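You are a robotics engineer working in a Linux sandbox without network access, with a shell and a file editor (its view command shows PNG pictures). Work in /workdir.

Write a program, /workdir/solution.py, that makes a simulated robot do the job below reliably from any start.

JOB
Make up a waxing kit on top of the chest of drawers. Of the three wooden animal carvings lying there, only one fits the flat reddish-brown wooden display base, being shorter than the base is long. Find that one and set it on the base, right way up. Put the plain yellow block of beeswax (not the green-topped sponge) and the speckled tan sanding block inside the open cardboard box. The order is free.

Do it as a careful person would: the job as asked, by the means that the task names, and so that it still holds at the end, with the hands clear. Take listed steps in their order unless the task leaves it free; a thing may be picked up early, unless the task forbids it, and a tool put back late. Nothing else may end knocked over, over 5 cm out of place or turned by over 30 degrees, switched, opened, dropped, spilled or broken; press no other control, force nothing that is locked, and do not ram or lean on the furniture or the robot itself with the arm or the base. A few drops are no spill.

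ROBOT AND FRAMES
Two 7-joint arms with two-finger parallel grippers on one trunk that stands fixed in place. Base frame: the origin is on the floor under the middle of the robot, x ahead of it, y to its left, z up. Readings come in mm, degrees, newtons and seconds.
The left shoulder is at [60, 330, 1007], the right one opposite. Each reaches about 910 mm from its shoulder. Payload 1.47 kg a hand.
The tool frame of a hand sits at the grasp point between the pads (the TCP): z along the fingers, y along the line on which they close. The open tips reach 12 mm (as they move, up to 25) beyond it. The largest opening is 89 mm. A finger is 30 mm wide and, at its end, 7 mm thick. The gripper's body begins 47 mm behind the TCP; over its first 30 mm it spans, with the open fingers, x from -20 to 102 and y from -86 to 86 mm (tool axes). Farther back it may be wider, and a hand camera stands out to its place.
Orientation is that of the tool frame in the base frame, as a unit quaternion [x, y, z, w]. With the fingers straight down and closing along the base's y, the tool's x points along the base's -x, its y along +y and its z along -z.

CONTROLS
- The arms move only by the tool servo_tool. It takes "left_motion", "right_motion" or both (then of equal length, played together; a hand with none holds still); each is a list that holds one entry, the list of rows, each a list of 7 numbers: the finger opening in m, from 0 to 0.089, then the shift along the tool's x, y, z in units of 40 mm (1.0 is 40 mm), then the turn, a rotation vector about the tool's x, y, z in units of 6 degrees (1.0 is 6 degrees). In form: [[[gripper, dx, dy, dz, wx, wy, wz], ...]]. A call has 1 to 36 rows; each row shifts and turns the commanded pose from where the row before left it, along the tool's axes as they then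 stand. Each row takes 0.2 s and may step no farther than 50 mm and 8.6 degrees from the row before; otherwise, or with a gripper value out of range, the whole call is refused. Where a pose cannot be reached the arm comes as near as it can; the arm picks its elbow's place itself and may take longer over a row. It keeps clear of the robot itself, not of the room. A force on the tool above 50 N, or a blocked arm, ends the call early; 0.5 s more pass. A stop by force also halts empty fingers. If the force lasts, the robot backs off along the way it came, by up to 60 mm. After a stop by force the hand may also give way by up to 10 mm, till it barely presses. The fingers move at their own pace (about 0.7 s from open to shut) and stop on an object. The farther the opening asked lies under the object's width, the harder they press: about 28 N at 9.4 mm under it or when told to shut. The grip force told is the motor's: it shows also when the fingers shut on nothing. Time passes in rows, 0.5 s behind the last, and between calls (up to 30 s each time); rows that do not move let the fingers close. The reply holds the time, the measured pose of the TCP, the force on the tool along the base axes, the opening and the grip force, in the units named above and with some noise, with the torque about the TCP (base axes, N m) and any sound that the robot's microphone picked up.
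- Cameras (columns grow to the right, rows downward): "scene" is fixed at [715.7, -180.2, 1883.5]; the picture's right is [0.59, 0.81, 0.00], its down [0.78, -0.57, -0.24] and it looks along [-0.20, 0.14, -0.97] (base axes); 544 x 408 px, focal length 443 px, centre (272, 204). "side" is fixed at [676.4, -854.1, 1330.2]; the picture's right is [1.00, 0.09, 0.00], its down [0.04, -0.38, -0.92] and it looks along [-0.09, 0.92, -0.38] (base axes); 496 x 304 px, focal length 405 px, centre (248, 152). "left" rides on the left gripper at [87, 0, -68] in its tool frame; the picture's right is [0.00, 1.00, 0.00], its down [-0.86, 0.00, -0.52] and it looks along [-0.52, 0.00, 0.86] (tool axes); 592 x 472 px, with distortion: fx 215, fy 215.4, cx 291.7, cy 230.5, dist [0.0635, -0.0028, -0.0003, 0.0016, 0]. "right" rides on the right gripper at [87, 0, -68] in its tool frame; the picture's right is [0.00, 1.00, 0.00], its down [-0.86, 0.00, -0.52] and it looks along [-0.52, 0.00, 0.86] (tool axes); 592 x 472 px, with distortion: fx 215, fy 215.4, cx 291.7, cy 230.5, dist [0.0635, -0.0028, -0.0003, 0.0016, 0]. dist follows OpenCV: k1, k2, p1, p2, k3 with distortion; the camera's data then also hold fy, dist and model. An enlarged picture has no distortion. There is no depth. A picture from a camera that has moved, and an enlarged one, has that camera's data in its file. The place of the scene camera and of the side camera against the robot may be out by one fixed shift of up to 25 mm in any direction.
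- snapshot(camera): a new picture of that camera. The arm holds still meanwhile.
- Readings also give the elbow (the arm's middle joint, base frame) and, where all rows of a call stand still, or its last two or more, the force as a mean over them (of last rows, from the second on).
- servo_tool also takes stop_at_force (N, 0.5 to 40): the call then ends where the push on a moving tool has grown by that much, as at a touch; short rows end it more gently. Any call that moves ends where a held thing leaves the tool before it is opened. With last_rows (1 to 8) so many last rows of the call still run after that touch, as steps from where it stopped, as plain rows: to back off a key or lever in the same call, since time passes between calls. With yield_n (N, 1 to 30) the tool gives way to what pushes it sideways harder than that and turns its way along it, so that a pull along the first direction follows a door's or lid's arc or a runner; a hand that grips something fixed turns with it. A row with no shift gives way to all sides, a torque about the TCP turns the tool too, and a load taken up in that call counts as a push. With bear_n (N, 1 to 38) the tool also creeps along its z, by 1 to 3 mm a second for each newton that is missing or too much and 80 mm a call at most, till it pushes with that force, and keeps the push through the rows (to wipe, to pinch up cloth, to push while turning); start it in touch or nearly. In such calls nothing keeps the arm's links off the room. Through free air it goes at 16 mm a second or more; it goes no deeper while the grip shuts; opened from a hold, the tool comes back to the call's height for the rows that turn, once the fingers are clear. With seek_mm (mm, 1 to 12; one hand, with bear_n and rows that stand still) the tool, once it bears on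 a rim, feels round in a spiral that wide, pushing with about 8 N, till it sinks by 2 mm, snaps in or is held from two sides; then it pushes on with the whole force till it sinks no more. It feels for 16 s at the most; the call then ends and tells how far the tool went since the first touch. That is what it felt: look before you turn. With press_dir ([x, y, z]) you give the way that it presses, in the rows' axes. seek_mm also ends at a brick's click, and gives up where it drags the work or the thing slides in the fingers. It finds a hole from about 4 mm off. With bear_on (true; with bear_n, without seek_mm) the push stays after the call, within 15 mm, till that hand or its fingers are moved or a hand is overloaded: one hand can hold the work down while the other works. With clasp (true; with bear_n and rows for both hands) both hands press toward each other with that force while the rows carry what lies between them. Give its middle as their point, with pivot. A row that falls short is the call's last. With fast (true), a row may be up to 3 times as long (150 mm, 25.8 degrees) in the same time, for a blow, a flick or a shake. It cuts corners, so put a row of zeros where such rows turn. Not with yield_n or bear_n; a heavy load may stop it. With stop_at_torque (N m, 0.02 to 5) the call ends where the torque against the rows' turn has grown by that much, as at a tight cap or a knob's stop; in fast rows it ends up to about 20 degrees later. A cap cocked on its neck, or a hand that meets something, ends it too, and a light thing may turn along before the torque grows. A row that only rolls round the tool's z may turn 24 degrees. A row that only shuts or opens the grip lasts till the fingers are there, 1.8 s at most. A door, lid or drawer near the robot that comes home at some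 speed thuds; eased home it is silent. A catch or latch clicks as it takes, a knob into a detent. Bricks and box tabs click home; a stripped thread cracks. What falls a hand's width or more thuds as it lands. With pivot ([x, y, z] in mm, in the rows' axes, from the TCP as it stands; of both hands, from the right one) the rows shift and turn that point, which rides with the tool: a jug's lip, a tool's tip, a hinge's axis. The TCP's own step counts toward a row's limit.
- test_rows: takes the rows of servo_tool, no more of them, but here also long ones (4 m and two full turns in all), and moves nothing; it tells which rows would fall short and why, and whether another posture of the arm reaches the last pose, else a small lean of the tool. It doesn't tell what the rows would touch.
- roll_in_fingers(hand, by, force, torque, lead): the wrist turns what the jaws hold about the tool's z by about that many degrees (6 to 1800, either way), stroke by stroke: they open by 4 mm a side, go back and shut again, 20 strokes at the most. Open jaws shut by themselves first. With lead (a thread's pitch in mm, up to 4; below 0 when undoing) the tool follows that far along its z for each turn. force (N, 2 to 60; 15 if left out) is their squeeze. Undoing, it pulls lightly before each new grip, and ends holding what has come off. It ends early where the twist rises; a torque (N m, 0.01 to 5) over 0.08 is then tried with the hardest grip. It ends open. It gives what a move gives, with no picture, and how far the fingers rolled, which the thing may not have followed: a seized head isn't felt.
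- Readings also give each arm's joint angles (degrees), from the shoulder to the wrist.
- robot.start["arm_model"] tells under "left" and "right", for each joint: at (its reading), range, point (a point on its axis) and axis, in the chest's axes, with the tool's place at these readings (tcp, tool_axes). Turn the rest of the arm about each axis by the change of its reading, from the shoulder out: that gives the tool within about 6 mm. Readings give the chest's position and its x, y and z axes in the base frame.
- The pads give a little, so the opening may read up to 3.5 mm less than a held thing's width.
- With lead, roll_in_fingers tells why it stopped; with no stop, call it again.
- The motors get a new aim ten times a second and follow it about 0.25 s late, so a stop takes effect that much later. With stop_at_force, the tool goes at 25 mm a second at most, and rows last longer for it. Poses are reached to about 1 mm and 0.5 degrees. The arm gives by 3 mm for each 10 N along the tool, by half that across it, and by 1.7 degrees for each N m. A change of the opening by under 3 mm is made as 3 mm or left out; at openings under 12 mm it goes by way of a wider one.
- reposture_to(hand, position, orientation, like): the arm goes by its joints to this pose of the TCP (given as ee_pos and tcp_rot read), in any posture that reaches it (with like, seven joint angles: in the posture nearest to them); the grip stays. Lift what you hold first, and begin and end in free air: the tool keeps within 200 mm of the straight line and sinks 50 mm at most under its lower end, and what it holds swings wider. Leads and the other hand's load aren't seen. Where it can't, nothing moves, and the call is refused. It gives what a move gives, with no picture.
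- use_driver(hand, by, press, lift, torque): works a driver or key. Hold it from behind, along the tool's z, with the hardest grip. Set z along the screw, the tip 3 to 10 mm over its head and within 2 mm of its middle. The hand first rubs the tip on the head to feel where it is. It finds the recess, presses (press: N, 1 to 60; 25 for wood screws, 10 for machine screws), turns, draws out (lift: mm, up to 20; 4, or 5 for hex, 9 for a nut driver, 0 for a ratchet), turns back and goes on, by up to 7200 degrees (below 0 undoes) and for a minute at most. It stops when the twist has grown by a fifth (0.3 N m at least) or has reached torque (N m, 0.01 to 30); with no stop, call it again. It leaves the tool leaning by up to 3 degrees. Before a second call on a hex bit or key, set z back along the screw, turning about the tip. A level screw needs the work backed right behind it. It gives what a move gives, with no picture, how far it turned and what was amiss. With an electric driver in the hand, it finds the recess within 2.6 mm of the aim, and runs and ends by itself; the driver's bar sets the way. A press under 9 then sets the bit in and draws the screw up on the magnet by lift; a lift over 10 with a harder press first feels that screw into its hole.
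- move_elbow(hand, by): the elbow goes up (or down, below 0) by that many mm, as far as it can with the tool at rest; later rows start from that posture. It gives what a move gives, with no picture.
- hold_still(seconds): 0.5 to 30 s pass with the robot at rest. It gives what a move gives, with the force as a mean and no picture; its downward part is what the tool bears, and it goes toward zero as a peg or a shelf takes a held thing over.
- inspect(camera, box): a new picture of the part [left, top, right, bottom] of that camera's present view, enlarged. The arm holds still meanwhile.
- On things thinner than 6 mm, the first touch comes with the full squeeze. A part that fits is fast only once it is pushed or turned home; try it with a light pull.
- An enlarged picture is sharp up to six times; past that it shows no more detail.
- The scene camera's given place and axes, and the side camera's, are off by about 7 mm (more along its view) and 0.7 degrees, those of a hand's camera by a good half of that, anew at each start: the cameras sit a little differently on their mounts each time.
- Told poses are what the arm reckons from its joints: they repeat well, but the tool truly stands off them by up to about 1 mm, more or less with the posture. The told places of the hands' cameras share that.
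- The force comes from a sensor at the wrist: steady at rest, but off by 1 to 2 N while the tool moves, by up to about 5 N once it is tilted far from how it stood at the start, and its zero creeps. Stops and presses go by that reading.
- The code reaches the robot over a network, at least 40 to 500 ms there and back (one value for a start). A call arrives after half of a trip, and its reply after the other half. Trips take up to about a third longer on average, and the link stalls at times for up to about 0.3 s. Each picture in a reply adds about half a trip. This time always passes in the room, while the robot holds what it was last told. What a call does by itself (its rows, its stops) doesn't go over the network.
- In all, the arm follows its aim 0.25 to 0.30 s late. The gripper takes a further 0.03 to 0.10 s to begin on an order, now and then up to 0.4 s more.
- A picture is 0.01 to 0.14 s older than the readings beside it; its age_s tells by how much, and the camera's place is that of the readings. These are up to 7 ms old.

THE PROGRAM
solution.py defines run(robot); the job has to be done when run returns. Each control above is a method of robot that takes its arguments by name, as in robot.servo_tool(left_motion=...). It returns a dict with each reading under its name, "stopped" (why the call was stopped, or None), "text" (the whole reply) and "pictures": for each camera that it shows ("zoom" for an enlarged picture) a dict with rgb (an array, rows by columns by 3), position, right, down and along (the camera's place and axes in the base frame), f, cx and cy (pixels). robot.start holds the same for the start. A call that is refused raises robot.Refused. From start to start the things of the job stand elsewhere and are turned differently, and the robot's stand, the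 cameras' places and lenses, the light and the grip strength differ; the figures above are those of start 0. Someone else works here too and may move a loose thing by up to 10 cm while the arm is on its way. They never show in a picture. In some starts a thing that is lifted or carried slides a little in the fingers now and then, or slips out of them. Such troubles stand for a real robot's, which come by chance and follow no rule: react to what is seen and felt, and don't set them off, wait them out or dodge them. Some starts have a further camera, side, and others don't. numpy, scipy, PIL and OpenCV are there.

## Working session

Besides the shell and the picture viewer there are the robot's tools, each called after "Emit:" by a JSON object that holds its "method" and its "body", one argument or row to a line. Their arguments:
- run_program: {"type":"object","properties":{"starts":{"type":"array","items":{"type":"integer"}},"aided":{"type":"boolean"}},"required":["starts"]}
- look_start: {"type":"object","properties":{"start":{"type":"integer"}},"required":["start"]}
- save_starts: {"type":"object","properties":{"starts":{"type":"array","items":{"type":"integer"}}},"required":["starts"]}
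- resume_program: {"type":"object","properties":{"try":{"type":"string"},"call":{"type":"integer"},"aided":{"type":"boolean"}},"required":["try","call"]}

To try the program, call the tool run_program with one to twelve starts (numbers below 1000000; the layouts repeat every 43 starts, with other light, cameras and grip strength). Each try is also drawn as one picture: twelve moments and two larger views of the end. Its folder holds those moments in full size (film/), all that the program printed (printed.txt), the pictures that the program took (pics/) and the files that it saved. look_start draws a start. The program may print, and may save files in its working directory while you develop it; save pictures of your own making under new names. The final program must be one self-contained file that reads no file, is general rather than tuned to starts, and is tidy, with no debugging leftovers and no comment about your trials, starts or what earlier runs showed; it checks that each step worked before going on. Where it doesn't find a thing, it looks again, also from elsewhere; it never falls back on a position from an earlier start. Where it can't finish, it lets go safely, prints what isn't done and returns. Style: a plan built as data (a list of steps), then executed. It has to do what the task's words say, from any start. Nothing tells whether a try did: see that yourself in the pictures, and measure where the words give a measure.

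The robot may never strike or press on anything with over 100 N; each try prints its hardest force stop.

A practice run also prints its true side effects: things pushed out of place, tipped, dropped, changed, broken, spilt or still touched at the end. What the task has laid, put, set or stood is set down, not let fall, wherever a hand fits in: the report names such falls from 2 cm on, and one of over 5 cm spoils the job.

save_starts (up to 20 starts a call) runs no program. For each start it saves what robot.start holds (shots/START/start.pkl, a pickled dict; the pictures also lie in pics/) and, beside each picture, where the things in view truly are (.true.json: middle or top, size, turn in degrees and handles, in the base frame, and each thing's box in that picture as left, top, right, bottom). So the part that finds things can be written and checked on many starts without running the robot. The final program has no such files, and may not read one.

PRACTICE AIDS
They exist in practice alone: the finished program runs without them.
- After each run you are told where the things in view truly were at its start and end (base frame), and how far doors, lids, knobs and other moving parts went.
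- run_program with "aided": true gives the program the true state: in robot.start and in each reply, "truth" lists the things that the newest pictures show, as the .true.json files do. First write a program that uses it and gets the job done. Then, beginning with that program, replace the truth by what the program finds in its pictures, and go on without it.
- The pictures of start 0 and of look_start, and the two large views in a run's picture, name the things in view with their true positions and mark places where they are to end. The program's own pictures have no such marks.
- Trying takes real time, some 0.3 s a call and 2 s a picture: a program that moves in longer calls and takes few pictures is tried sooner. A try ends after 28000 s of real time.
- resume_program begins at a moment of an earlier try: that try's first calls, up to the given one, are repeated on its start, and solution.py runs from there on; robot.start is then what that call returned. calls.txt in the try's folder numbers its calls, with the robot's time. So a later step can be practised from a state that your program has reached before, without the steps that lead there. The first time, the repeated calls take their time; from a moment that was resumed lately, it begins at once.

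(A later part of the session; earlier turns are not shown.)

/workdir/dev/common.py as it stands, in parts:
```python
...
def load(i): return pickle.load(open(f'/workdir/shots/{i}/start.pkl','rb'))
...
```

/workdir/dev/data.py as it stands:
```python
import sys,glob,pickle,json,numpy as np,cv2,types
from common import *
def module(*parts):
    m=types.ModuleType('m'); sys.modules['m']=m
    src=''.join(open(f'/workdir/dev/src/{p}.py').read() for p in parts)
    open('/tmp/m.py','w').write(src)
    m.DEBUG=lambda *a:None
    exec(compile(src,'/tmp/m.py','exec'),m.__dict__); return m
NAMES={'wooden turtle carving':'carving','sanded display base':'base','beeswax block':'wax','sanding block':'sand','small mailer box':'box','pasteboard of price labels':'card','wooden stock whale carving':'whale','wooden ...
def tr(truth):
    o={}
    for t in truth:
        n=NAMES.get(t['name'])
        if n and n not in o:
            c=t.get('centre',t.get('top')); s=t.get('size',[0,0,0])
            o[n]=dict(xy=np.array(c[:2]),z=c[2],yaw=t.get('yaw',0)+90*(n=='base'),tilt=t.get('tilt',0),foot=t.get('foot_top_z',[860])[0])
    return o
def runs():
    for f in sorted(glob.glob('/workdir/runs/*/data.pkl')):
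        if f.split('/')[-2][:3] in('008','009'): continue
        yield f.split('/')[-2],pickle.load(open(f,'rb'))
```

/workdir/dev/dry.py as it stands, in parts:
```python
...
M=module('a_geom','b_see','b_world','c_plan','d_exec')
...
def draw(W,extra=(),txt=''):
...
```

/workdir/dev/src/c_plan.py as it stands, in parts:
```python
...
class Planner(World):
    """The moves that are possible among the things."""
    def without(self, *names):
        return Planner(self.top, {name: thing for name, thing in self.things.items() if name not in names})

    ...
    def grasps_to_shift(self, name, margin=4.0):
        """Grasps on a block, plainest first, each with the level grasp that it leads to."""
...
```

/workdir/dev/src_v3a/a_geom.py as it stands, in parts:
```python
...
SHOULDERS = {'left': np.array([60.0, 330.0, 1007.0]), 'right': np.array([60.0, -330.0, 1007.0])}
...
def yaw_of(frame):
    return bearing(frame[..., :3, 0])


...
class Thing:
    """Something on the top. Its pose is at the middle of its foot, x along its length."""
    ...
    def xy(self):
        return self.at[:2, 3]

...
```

```bash
cd /workdir/dev; nproc; cat dry.py | head -150; cat final.py
```

```text
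2
from data import *
import time,io,contextlib,multiprocessing as mp
M=module('a_geom','b_see','b_world','c_plan','d_exec')
def layout(i):
    T=truth(i); T.update({k:v for k,v in (truth(i+43) if i+43<60 else {}).items() if k not in T}); t=tr(T.values())
    if 'card' in t: card=M.pose(*t['card']['xy'],860,t['card']['yaw'])
    elif not any('price label' in k for k in T):
        v=M.View(load(i)['pictures']['scene']); pl=np.c_[tuple(M.grid(np.arange(550,700,4),np.arange(-300,100,4)))]
        f=max((v.refine(g,v.seen) for g in v.search(M.Thing('labels',M.pose(),M.SIZES['labels']),pl,v.seen)),key=lambda f:f[1])[0]
        card=M.pose(588 if f.xy[0]<605 else 638,f.xy[1],860)
    else:
        off={'dolphin':(-16,-25),'turtle':(-16,25),'shark':(16,-25),'whale':(16,25)}
        n=next(n for n in off if n+' price label' in T); l=T[n+' price label']; card=M.pose(*l['centre'][:2],860,l['yaw']+90)@M.pose(-off[n][0],-off[n][1])
    th={n:M.Thing(n,M.pose(*o['xy'],860,o['yaw']),M.SIZES[n],doubt=2.) for n,o in t.items() if n in M.SIZES}
    th['labels']=M.Thing('labels',card@M.pose(yaw=90),M.SIZES['labels'],doubt=2.)
    th['carving']=M.Thing('carving',M.pose(*t['carving']['xy'],860,t['carving']['yaw'])@M.pose(2.5),(80,79,24),waist=46.,grip_at=-6.,doubt=2.)
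    for k,(x,y,a,s) in enumerate(((42,390,0,(158,90,48)),(275,370,0,(160,80,48)),(160,510,90,(120,80,48)))): th[k]=M.Thing('obstacle',card@M.pose(x,y,0,a),s)
    tops=[]
    if abs(M.yaw_of(card))<5: tops=[M.Thing('top',M.pose(card[0,3]+161,y,860,90),(1006,503,0)) for y in(134,84,34,-16,-66)]
    else: tops=[M.Thing('top',card@M.pose(161,y,0,90),(1006,503,0)) for y in(230,200,170,140,110,80,50)]
    for top in tops:
        if all(top.holds(x,15) for x in th.values()) and top.holds(th['box'],60): break
    return top,th
class FakeArm(M.Arm):
    def __init__(s,job,hand): s.job,s.hand,s.order,s.load,s.parked,s.width=job,hand,M.OPEN,None,False,M.OPEN; s.at=M.hand_pose(350,150*(1 if hand=='left' else -1),1200,0,0)
    def move(s,tools,step=30,turn=6,touch=None,within=8):
        if M.slack(s.hand,np.array(tools)).min()<-8: raise M.Trouble('out of reach')
        s.parked=False; path=[s.at]
        for t in tools: path+=list(M.between(path[-1],t,10,4))
        j=s.job; sl=M.slack(s.hand,np.array(path)).min(); j.slack=min(j.slack,sl)
        if s.load and s.load.name!='box' and not s.load.lost and j.slips.get(s.load.name,0)>0 and not touch and j.rng.random()<.45:
            n=s.load.name; j.slips[n]-=1; W=j.world; s.at=path[j.rng.integers(len(path))]; lies=s.at@np.linalg.inv(s.load.grasp.tool); t=W[n]
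            for k in range(400):
                at=M.pose(*(lies[:2,3]+j.rng.normal(0,8+(lies[2,3]-860)/8+k/4,2)),860,M.yaw_of(lies)+j.rng.normal(0,20))
                if W.overhang(t,at).max()<10 and all(M.gap(at,t.size,o.at,o.size)>1 for o in W.others(n,'labels')): break
            j.landed[n]=M.replace(t,at=at); j.log.append('!'+n); s.load.lost=True; s.width=0; raise M.Slip('slipped')
        skip=[s.load.name] if s.load else []
        W=j.world.without(*skip,j.target); c=M.clearance(M.apply(np.array(path),M.hand_points(round(s.load.grasp.width if s.load else s.order))),W.solids())
        if c<j.clear[0]: j.clear=(c,j.ctx)
        s.at=path[-1]; return False
    def grip(s,o): s.order=min(o,M.OPEN); s.width=s.order or s.job.expect; return s.width
    def draw_in(s): pass
    def swing_to(s,t): s.at=t; s.parked=False; s.width=s.order=M.OPEN
class Dry(M.Job):
    def __init__(s,i,seed):
        s.arms={h:FakeArm(s,h) for h in M.SHOULDERS}; s.world=M.Planner(*layout(i)); s.home=None; s.mounting_tries=0; s.bumps=0; s.missed=set(); s.slack=1e9; s.clear=(1e9,''); s.log=[]; s.target=None; s.ctx=''
        s.rng=np.random.default_rng([i,seed]); s.todo={n for n in('carving','wax','sand') if seed%4 and s.rng.random()<.6}
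        W=s.world; N=s.rng.normal; W.top=M.replace(W.top,at=W.top.at@M.pose(N(0,5),N(0,2),0,N(0,.3))); s.err={}; s.landed={}; s.slips={n:int(s.rng.integers(0,3))*(seed>=100) for n in('carving','wax','sand')}
        for k,t in list(W.things.items()):
            if t.name=='obstacle': W.things[k]=M.replace(t,at=t.at@M.pose(N(0,4),N(0,4),0,N(0,10)),size=(t.size[0]+N(0,6),t.size[1]+N(0,6),48))
    def survey(s): pass
    def observe(s,arm,*names):
        W=s.world; n=names[0]
        for m in list(s.landed): W.things[m]=s.landed.pop(m); s.err.pop(m,None)
        if n in s.todo and arm.at[2,3]<1060:
            s.todo.discard(n); t=W[n]
            for _ in range(100):
                a=s.rng.uniform(0,6.3); r=s.rng.uniform(40,100); at=M.pose(*(t.xy+r*np.array([np.cos(a),np.sin(a)])),860,M.yaw_of(t.at)+s.rng.uniform(-25,25))
                if W.overhang(t,at).max()<0 and all(M.gap(at,t.size,o.at,o.size)>(20 if o.name=='box' else 8) for o in W.others(n)): W.things[n]=M.replace(t,at=at); s.log.append('~'+n); break
        for m in names:
            if m in W.things:
                e=M.pose(*s.rng.normal(0,1.3,2),0,s.rng.normal(0,.5)); W.things[m]=M.replace(W[m],at=W[m].at@np.linalg.inv(s.err.get(m,np.eye(4)))@e,doubt=2.); s.err[m]=e
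        return True
    def take(s,name,grasp):
        s.expect=grasp.width; s.target=name; s.ctx=name; a=super().take(name,grasp)
        s.log.append(f'{name}:{grasp.hand[0]}'); return a
    def shift(s,*a): s.log.append('shift'); super().shift(*a)
    def slide_box(s,way): a=s.world['box'].xy; super().slide_box(way); s.log.append('%d'%np.linalg.norm(a-s.world['box'].xy))
_recover=M.Job.recover
def one(a):
    i,seed=a; t0=time.time(); j=Dry(i,seed); M.Job=lambda r:j; o=io.StringIO()
    M.TRIES=10; stuck=[]
    def recover(bumped):
        l=o.getvalue().strip().split('\n')[-1]
        if ('no room' in l or 'no hand' in l or 'no flap' in l):
            if not stuck: pickle.dump((j.world.top.__dict__,{k:t.__dict__ for k,t in j.world.things.items()}),open(f'/tmp/stuck_{i}_{seed}.pkl','wb'))
            stuck.append(l)
        _recover(j,bumped)
    j.recover=recover
    def carry_out(job,step):
        n=len(stuck)
        for _ in range(10):
            if step.check and step.check() or len(stuck)>n+2: return
            try:
                step.act()
                if not step.check: return
            except M.Trouble as t: print(f'Trying to {step.words}: {t}.'); job.recover(False)
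    M.carry_out=carry_out
    with contextlib.redirect_stdout(o): M.run(None)
    L=o.getvalue().strip().split('\n'); tro={l.split(': ')[-1] for l in L[:-1] if 'not where' not in l and 'slipped' not in l}
    if 'Not' in L[-1]: pickle.dump((j.world.top.__dict__,{k:t.__dict__ for k,t in j.world.things.items()}),open(f'/tmp/fail_{i}_{seed}.pkl','wb'))
    W=j.world; turn=round(abs(float(M.wrap(M.yaw_of(W['carving'].at)-M.yaw_of(W['base'].at),180))))
    return (j.log.count('shift')>2+sum(x[0] in '!~' and 'carv' not in x for x in j.log) or sum(x[:3]=='box' for x in j.log)>4 or 'Not' in L[-1] or bool(tro) or j.slack<-4 or j.clear[0]<-4), f"{i}/{seed} {'FAIL' if 'Not' in L[-1] else 'ok'} {' '.join(j.log[:22])} t{turn} sl{j.slack:.0f} cl{j.clear[0]:.0f}{j.clear[1]} {time.time()-t0:.0f}s {tro or ''}"
if __name__=='__main__':
    jobs=[(i,s) for s in eval(sys.argv[2]) for i in eval(sys.argv[1])]; n=0
    with mp.Pool(2) as p:
        for bad,l in p.imap(one,jobs):
            n+='FAIL' in l
            if bad or len(sys.argv)<4: print(l,flush=True)
    print(n,'failed of',len(jobs))
def draw(W,extra=(),txt=''):
    im=np.full((520,700,3),255,np.uint8); f=lambda P:np.c_[350-(P[:,1]-W.top.xy[1])*.55,260-(P[:,0]-W.top.xy[0]+50)*.55].astype(np.int32)
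    for h,s in M.SHOULDERS.items():
        for r in(600,700,800): cv2.circle(im,tuple(f(s[None])[0].tolist()),int(r*.55),(220,220,220))
    for t,c in [(W.top,(0,0,0))]+[(t,{'wax':(220,180,0),'sand':(200,0,200),'box':(120,80,0),'base':(200,0,0),'carving':(0,150,0)}.get(t.name,(120,120,120))) for t in W.others()]+[(t,(0,0,255)) for t in extra]:
        cv2.polylines(im,[f(M.apply(t.at,t.outline()))],True,c,2 if c!=(0,0,255) else 1)
        if t.name=='carving': cv2.polylines(im,[f(M.apply(t.at,[(0,0,0),(50,0,0)]))],True,c,2)
    return label(im,txt)
import re
s=''.join(open(f'/workdir/dev/src/{n}.py').read() for n in('a_geom','b_see','b_world','c_plan','d_exec'))
s=''.join(l for l in s.splitlines(True) if 'DEBUG(' not in l)
s=s.replace('''        seen = self.world.take_in([view], names, held and held.name)
        return names[0] in seen
''','''        return names[0] in self.world.take_in([view], names, held and held.name)
''')
open('/workdir/solution.py','w').write(s)
```

```bash
cd /workdir/dev; for i in $(seq 1 56); do if pgrep -f "dry.py range" >/dev/null; then sleep 10; else break; fi; done; tail -n 30 /tmp/dry5.txt
```

```text
8/1 ok ~carving carving:l shift wax:r box:l 168 ~sand wax:r box:l 166 shift sand:r box:r 152 sand:r box:l 152 t1 sl9 cl-1sand 22s {'no hand can take the sanding block and reach into the box with it.'}
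35/1 FAIL carving:l shift ~sand box:r 25 ~wax wax:r box:r 25 t24 sl18 cl0wax 51s {'no hand can take the sanding block and reach into the box with it.'}
1/3 FAIL ~carving carving:l shift ~sand box:r 84 ~wax wax:r box:r 80 t0 sl1 cl0carving 55s {'no hand can take the sanding block and reach into the box with it.'}
8/3 ok carving:l shift ~wax shift wax:r box:r 172 ~sand wax:r box:r 179 shift sand:r box:r 152 sand:r box:r 155 t0 sl17 cl-1sand 23s {'no hand can take the sanding block and reach into the box with it.'}
35/3 FAIL ~carving carving:r shift ~sand box:r 14 wax:r box:r 13 t24 sl13 cl0wax 55s {'no hand can take the sanding block and reach into the box with it.'}
8/7 ok ~carving carving:l shift ~wax shift wax:r box:r 170 ~sand wax:r box:r 172 box:l 152 sand:r box:r 155 t1 sl15 cl-1sand 25s {'no hand can take the sanding block and reach into the box with it.'}
3 failed of 430
```

```bash
cd /workdir/dev; cat > /tmp/showfail.py <<'E'
import sys; sys.path.insert(0,'/workdir/dev')
from dry import *
ims=[]
for n in ('35_1','1_3','35_3'):
    top,th=pickle.load(open(f'/tmp/fail_{n}.pkl','rb'))
    W=M.Planner(M.Thing(**top),{k:M.Thing(**t) for k,t in th.items()})
    s=W['sand']
    print(n,s.xy.round(),round(M.yaw_of(s.at)),{h:round(np.linalg.norm(s.xy-M.SHOULDERS[h][:2])) for h in M.SHOULDERS}, 'grasps',len(list(W.grasps_to_shift('sand'))),len(list(W.without('box').grasps_to_shift('sand'))), len(list(W.without(*[k for k in W.things if k!='sand']).grasps_to_shift('sand'))))
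    ims.append(draw(W,txt=n))
cv2.imwrite('/tmp/f.png',np.hstack(ims)[...,::-1])
E
python /tmp/showfail.py; cat src/a_geom.py
```

```text
35_1 [ 892. -329.] -107 {'left': 1061, 'right': 832} grasps 0 0 0
1_3 [ 836. -343.] 92 {'left': 1027, 'right': 776} grasps 0 0 0
35_3 [ 975. -354.] -136 {'left': 1142, 'right': 915} grasps 0 0 0
"""Make up a waxing kit on the chest of drawers.

The carving that fits goes on the display base; the beeswax and the sanding block go on the
floor of the box. Where the box stands too far off for a hand to reach down into it, it is
drawn nearer by a flap and slid back to its place afterwards.

Lengths are in mm and angles in degrees. A pose is a 4 x 4 matrix in the base frame.
"""
from dataclasses import dataclass, field, replace
from functools import lru_cache, partial
from itertools import combinations, permutations, product
from typing import Callable

import cv2
import numpy as np
from scipy import ndimage, sparse
from scipy.sparse.csgraph import dijkstra
from scipy.spatial.transform import Rotation

TOP = 860.0                                    # height of the chest's top
SIZES = {'box': (216, 126, 74), 'labels': (110, 70, 1), 'base': (120, 85, 20),
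         'wax': (80, 50, 25), 'sand': (110, 62, 30)}
CARVING_HEIGHT = 24.0
OBSTACLE_HEIGHT = 48.0
BLOCKS = ('sand', 'wax')
WORDS = {'wax': 'beeswax', 'sand': 'sanding block', 'base': 'display base', 'box': 'box', 'carving': 'short carving'}
CARD = 3.0                                     # thickness of the box's walls, floor and flaps
FLAPS = [(110, 77, 59, 63), (65, 82, 103.5, 61)] * 2   # hinge's distance and height, half width, length
FLAP_LEAN = 11.0                               # how far an open flap leans outward, give or take 3
SHOULDERS = {'left': np.array([60.0, 330.0, 1007.0]), 'right': np.array([60.0, -330.0, 1007.0])}
STRAIGHT_AHEAD = np.array([700.0, 0.0])        # where to look first if the fixed camera does not show the top
OPEN = 88.8                                    # widest opening of the fingers
FREE_HEIGHT = TOP + 225                        # a hand this high is clear of everything on the top
STANDOFF = 60.0                                # straight run along the fingers before a grasp
PARKED = (330.0, 300.0, 1230.0)                # where the left hand waits; the right one waits opposite
TRIES, ROUNDS = 10, 2                          # for each step, and for the plan as a whole
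BUMPS = 2                                      # the work is given up when the arms have run into things this often
FINGERS_DOWN = np.diag([1.0, -1.0, -1.0, 1.0])


class Trouble(Exception):
    """A step did not go as planned."""


class Slip(Trouble):
    """The load has left the fingers."""


class Bump(Trouble):
    """An arm has run into something."""


# ---------------------------------------------------------------- poses and solids

def pose(x=0.0, y=0.0, z=0.0, yaw=0.0, pitch=0.0, roll=0.0):
    """A pose from a place and angles; arrays of them give an array of poses."""
    values = np.stack(np.broadcast_arrays(x, y, z, yaw, pitch, roll), -1).astype(float)
    flat = values.reshape(-1, 6)
    out = np.tile(np.eye(4), (len(flat), 1, 1))
    out[:, :3, :3] = Rotation.from_euler('ZYX', flat[:, 3:], degrees=True).as_matrix()
    out[:, :3, 3] = flat[:, :3]
    return out.reshape(values.shape[:-1] + (4, 4))


def hand_pose(x, y, z, yaw, tilt, roll=0.0):
    """Fingers down with the camera's side toward yaw; tilt leans the fingertips that way."""
    return pose(x, y, z, yaw, -tilt, roll) @ FINGERS_DOWN


def apply(frame, points):
    return np.asarray(points, float) @ np.swapaxes(frame[..., :3, :3], -1, -2) + frame[..., None, :3, 3]


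def wrap(angle, period=360.0):
    return (angle + period / 2) % period - period / 2


def bearing(vector):
    return np.degrees(np.arctan2(vector[..., 1], vector[..., 0]))


def yaw_of(frame):
    return bearing(frame[..., :3, 0])


def apart(a, b):
    """Distance and angle between two poses."""
    turn = Rotation.from_matrix(a[:3, :3].T @ b[:3, :3]).magnitude()
    return np.linalg.norm(a[:3, 3] - b[:3, 3]), np.degrees(turn)


def between(a, b, step, turn):
    """Evenly spaced poses after a up to b, at most step and turn apart."""
    distance, angle = apart(a, b)
    count = max(1, int(np.ceil(max(distance / step, angle / turn))))
    share = np.arange(1, count + 1)[:, None] / count
    axis = Rotation.from_matrix(a[:3, :3].T @ b[:3, :3]).as_rotvec()
    out = np.tile(np.eye(4), (count, 1, 1))
    out[:, :3, :3] = a[:3, :3] @ Rotation.from_rotvec(axis * share).as_matrix()
    out[:, :3, 3] = a[:3, 3] + (b[:3, 3] - a[:3, 3]) * share
    return out


def backed_off(tool, by=STANDOFF):
    return tool @ pose(z=-by)


def poised(tool):
    """The pose from which a load is lowered: back along the fingers, and only a little higher."""
    return backed_off(tool, 32 / -tool[2, 2])


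def corners(half):
    return np.array(list(product((-1, 1), repeat=len(half)))) * np.asarray(half, float)


def grid(*axes):
    """All combinations of the values on the axes, as one flat array for each axis."""
    return [axis.ravel() for axis in np.meshgrid(*axes, indexing='ij')]


def spaced(reach, step):
    return np.arange(-(reach // step), reach // step + 1) * step


def dotted(line, step):
    """Points along a broken line."""
    line = np.asarray(line, float)
    return np.concatenate([np.linspace(a, b, int(np.linalg.norm(b - a) / step) + 2)
                           for a, b in zip(line, line[1:])])


@lru_cache(None)
def edge_lines(half):
    points, ahead = [], []
    for a, b in combinations(corners(half), 2):
        length = np.linalg.norm(b - a)
        if np.count_nonzero(b - a) == 1 and length > 12:
            on_edge = a + (b - a) / length * np.linspace(4, length - 4, int(length / 6))[:, None]
            points.append(on_edge)
            ahead.append(on_edge + (b - a) / length)
    return np.array([np.concatenate(points), np.concatenate(ahead)])


def clearance(points, solids):
    """Least distance from the points to the solids, each a pose and three half sizes."""
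    points = points.reshape(-1, 3)
    least = np.inf
    for frame, half in solids:
        out = np.abs((points - frame[:3, 3]) @ frame[:3, :3]) - half
        least = min(least, (np.linalg.norm(np.maximum(out, 0), axis=1) + np.minimum(out.max(1), 0)).min())
    return least


def gap(a, size_a, b, size_b):
    """Gap between two rectangles on the top (below 0: overlap); a and b may be arrays of poses."""
    offset = b[..., :2, 3] - a[..., :2, 3]
    sides = [frame[..., :2, k] * size[k] / 2 for frame, size in ((a, size_a), (b, size_b)) for k in (0, 1)]
    widest = -np.inf
    for axis in (frame[..., :2, k] for frame in (a, b) for k in (0, 1)):
        span = sum(np.abs((side * axis).sum(-1)) for side in sides)
        widest = np.maximum(widest, np.abs((offset * axis).sum(-1)) - span)
    return widest


@dataclass
class Thing:
    """Something on the top. Its pose is at the middle of its foot, x along its length."""
    name: str
    at: np.ndarray
    size: tuple
    leans: np.ndarray = field(default_factory=lambda: np.full(4, FLAP_LEAN))   # of a box's flaps
    waist: float = 0.0                         # width of a carving's body
    grip_at: float = 0.0                       # where along a carving its body is widest
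    shape: np.ndarray = None                   # a carving's outline, in its own frame
    doubt: float = np.inf                      # how far off its pose may be

    @property
    def xy(self):
        return self.at[:2, 3]

    def holds(self, other, inset=0.0):
        """Whether the middle of another thing lies over this one, at least inset from its edges."""
        return gap(self.at, self.size, other.at, (0, 0)) < -inset

    def flap(self, k):
        """Pose of a flap's hinge in the box's frame: x outward, z up along the flap."""
        return pose(yaw=90 * k) @ pose(FLAPS[k][0], 0, FLAPS[k][1], pitch=self.leans[k])

    def solids(self):
        half = np.array(self.size) / 2
        if self.name != 'box':
            return [(self.at @ pose(z=half[2]), half)]
        parts = []
        for k, (_, _, width, length) in enumerate(FLAPS):
            wall = pose(yaw=90 * k) @ pose(half[k % 2] - CARD / 2, 0, half[2])
            parts += [(wall, (CARD / 2, half[1 - k % 2], half[2])),
                      (self.flap(k) @ pose(z=length / 2), (CARD / 2, width, length / 2))]
        return [(self.at @ part, np.array(half)) for part, half in parts]

    def outline(self):
        """Points along the edges of its foot, in its own frame."""
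        ring = corners(np.array(self.size[:2]) / 2)[[0, 1, 3, 2, 0]]
        return dotted(np.c_[ring, np.zeros(5)], 8)

    def foot(self, at):
        """The corners of its foot at these poses."""
        return apply(at, np.c_[corners(np.array(self.size[:2]) / 2), np.zeros(4)])

    def parts(self):
        """The corners of its convex parts."""
        whole = apply(self.at @ pose(z=self.size[2] / 2), corners(np.array(self.size) / 2))
        return [whole] + [apply(frame, corners(half)) for frame, half in self.solids()[1:]]

    def hull(self):
        """Points that span it closely: a carving's outline, else its corners."""
        return self.parts()[0] if self.shape is None else apply(self.at, self.shape)

    def rims(self, outward):
        """Matching points round its foot and round its upper edge, set outward by so much."""
        foot, upper = [], []
        for k in range(4):
            along = np.linspace(-0.85, 0.85, 9 if k % 2 else 6) * self.size[1 - k % 2] / 2
            edge = np.c_[np.full_like(along, outward), along, 0 * along]
            side = pose(yaw=90 * k) @ pose(x=self.size[k % 2] / 2)
            foot.append(apply(side, edge))
            upper.append(apply(self.flap(k) @ pose(z=FLAPS[k][3]) if self.name == 'box'
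                               else side @ pose(z=self.size[2]), edge))
        return np.array([np.concatenate(foot), np.concatenate(upper)])

    def edge_points(self):
        """Points on all its edges and, for each, a point a little farther along that edge."""
        lines = [apply(frame, edge_lines(tuple(half))) for frame, half in self.solids()]
        return np.concatenate(lines, axis=1)


# ---------------------------------------------------------------- the hand's shape and reach

def fingertip(opening):
    """How far the fingertips reach beyond the TCP."""
    return np.sqrt(55 ** 2 - (opening / 2 - 9) ** 2) - 29.9


@lru_cache(None)
def hand_points(opening):
    """Points on the edges of fingers, knuckles, body, wrist, camera and plug, in the tool frame."""
    pad, tip = opening / 2, fingertip(opening)
    bend = np.arcsin((pad - 9) / 55) + np.radians(27)
    knuckle = (6.5, 35 + 56.4 * np.sin(bend), 56.4 * np.cos(bend) - 90.9)
    fourfold = [[(15, pad, tip), (15, pad + 7, tip), (15, pad + 7, tip - 9), (13, pad + 17, tip - 46)],
                [(7, pad + 15, tip - 12), (7, pad + 31, tip - 57), knuckle, (6.5, 45, -95)],
                [(25, 0, -48), (25, 40, -48), (38, 35, -155), (35, 35, -280)],
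                [(20, 52, -60), (20, 52, -170)]]
    twofold = [[(76, 12, -82), (95, 12, -68), (110, 12, -88), (91, 12, -101), (37, 12, -125)],
               [(-32, 17, -86), (-56, 17, -86), (-56, 17, -123)]]
    points = [dotted(line, 7) * (x, y, 1) for line in fourfold for x in (1, -1) for y in (1, -1)]
    points += [dotted(line, 7) * (1, y, 1) for line in twofold for y in (1, 0, -1)]
    return np.concatenate(points)


def slack(hand, tool):
    """How much farther the arm could stretch at these poses; below 0 they are out of reach."""
    axis = tool[..., :3, 2]
    to_shoulder = SHOULDERS[hand] - (tool[..., :3, 3] - 247 * axis)
    along = (to_shoulder * axis).sum(-1)
    across = np.linalg.norm(to_shoulder - along[..., None] * axis, axis=-1)
    wrist_room = (150 - np.abs(wrist_turn(hand, tool))) * 3
    return np.minimum(649 - np.hypot(along, across - 76), wrist_room)


def outward(hand, xy):
    return bearing(xy - SHOULDERS[hand][:2])


def wrist_turn(hand, tool):
    return wrap(yaw_of(tool) - outward(hand, tool[..., :2, 3]))


def nearer_hand(xy):
    return min(SHOULDERS, key=lambda hand: np.linalg.norm(xy - SHOULDERS[hand][:2]))


def within_reach(hand, tool, spare=15.0):
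    """The pose, leaned outward and then drawn in as far as the arm needs to reach it."""
    tool, way = tool.copy(), pose(yaw=outward(hand, tool[:2, 3]))
    lean = (way @ pose(pitch=-2) @ way.T)[:3, :3]
    for _ in range(60):
        if slack(hand, tool) > spare:
            break
        if tool[:3, 2] @ way[:3, 0] < 0.7:
            tool[:3, :3] = lean @ tool[:3, :3]
        else:
            tool[:3, 3] -= 5 * way[:3, 0]
    return tool


def posture(model, chest, tool):
    """Joint angles for a pose, with the elbow up and the arm as little twisted as can be."""
    rest, limits = np.array(model['at']), np.array(model['range'])
    origins, axes = np.array(model['point']) + chest, np.array(model['axis'], float)
    axes /= np.linalg.norm(axes, axis=1, keepdims=True)
    tool_at_rest = np.eye(4)
    tool_at_rest[:3, :3], tool_at_rest[:3, 3] = np.array(model['tool_axes']).T, model['tcp'] + chest
    heading = bearing(backed_off(tool, 200)[:3, 3] - origins[0])
    sense = np.sign(axes[0, 2])
    plain = np.array([sense * heading, 30, 0, 80, 0, 60, -sense * wrap(yaw_of(tool) - heading)])
    joints = plain.copy()
    for _ in range(60):
        chain, links = np.eye(4), []
        for origin, axis, angle in zip(origins, axes, np.radians(joints - rest)):
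            links.append((apply(chain, [origin])[0], chain[:3, :3] @ axis))
            turn = np.eye(4)
            turn[:3, :3] = Rotation.from_rotvec(axis * angle).as_matrix()
            turn[:3, 3] = origin - turn[:3, :3] @ origin
            chain = chain @ turn
        now = chain @ tool_at_rest
        error = np.r_[tool[:3, 3] - now[:3, 3], 200 * Rotation.from_matrix(tool[:3, :3] @ now[:3, :3].T).as_rotvec()]
        jacobian = np.array([np.r_[np.cross(axis, now[:3, 3] - origin), 200 * axis] for origin, axis in links]).T
        inverse = jacobian.T @ np.linalg.inv(jacobian @ jacobian.T + 50 * np.eye(6))
        untwist = np.radians(plain - joints) * (0, 0, 0.3, 0, 0.1, 0, 0)
        change = np.degrees(inverse @ (error - jacobian @ untwist) + untwist)
        joints = np.clip(joints + change / max(1, np.abs(change).max() / 15), limits[:, 0] + 3, limits[:, 1] - 3)
    return joints
```

View /tmp/f.png

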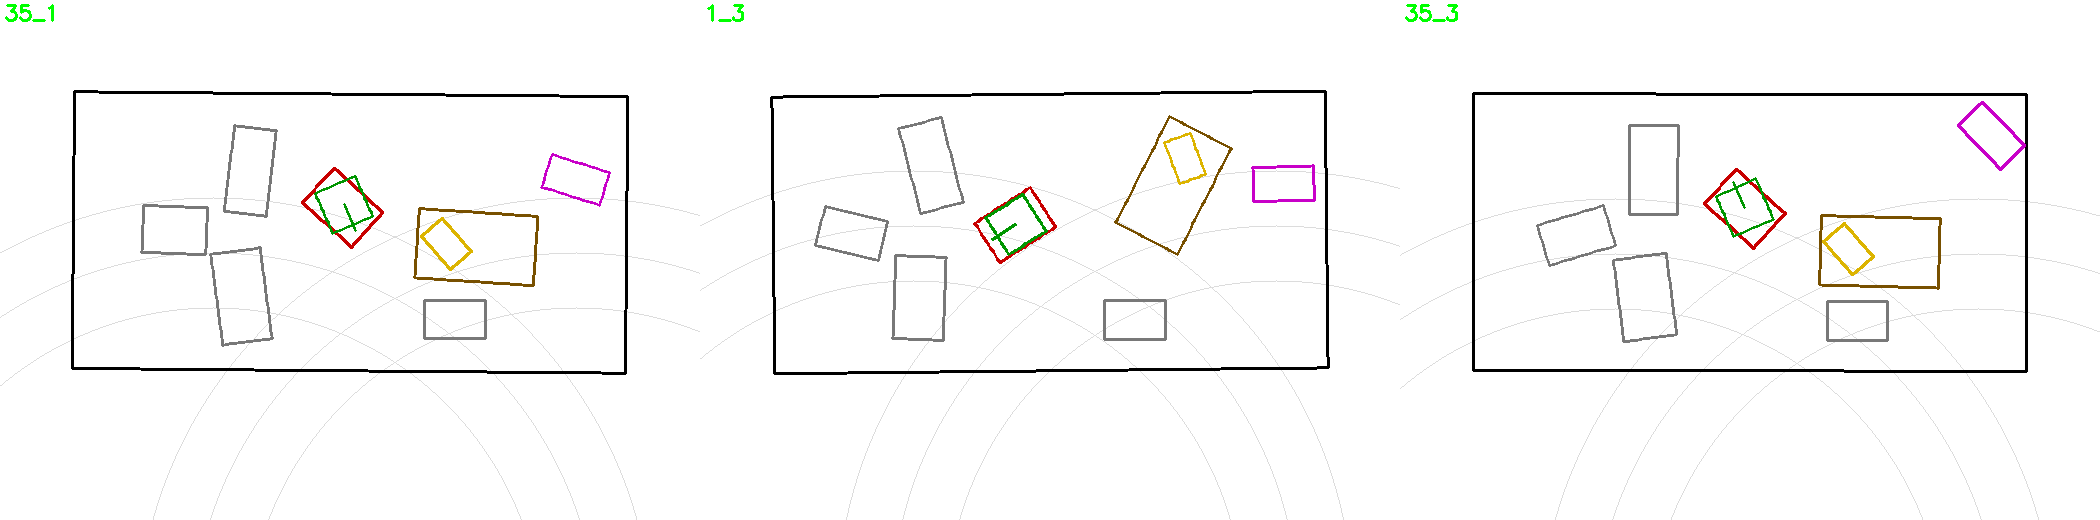

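```bash
cd /workdir/dev; python final.py; python -m py_compile ../solution.py && echo compiled; awk 'length>120' ../solution.py; grep -n -i -E "debug|trial|truth|pickle|open\(" ../solution.py; cp ../solution.py final_v5.py; diff final_v4.py final_v5.py; python -m pyflakes ../solution.py 2>&1 | head
```

```text
compiled
1124,1135c1124,1128
<             for order in permutations(shifted):
<                 after, moves = self.without(), []
<                 for name in order:
<                     move = after.shifting(name, hand, way)
<                     if not move:
<                         break
<                     moves.append((name, *move))
<                     after.note(replace(self[name], at=move[2]))
<                 else:
<                     after.note(replace(self['box'], at=way[-1]))
<                     if all(after.packing(name, margin=6) for name in loose):
<                         return way, moves
---
>             in_the_way = {name for name in shifted if gap(way, SIZES['box'], self[name].at, self[name].size).min() < 12}
>             for order in (names for count in range(len(shifted) + 1) for names in permutations(shifted, count)):
>                 moves = self.rehearse(order, hand, way, loose) if in_the_way <= set(order) else None
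>                 if moves is not None:
>                     return way, moves
1136a1130,1141
> 
>     def rehearse(self, order, hand, way, loose):
>         """The shiftings of some blocks, if after them and the box's slide the loose ones can be packed."""
>         after, moves = self.without(), []
>         for name in order:
>             move = after.shifting(name, hand, way)
>             if not move:
>                 return None
>             moves.append((name, *move))
>             after.note(replace(self[name], at=move[2]))
>         after.note(replace(self['box'], at=way[-1]))
>         return moves if all(after.packing(name, margin=6) for name in loose) else None
python3.13: No module named pyflakes
```

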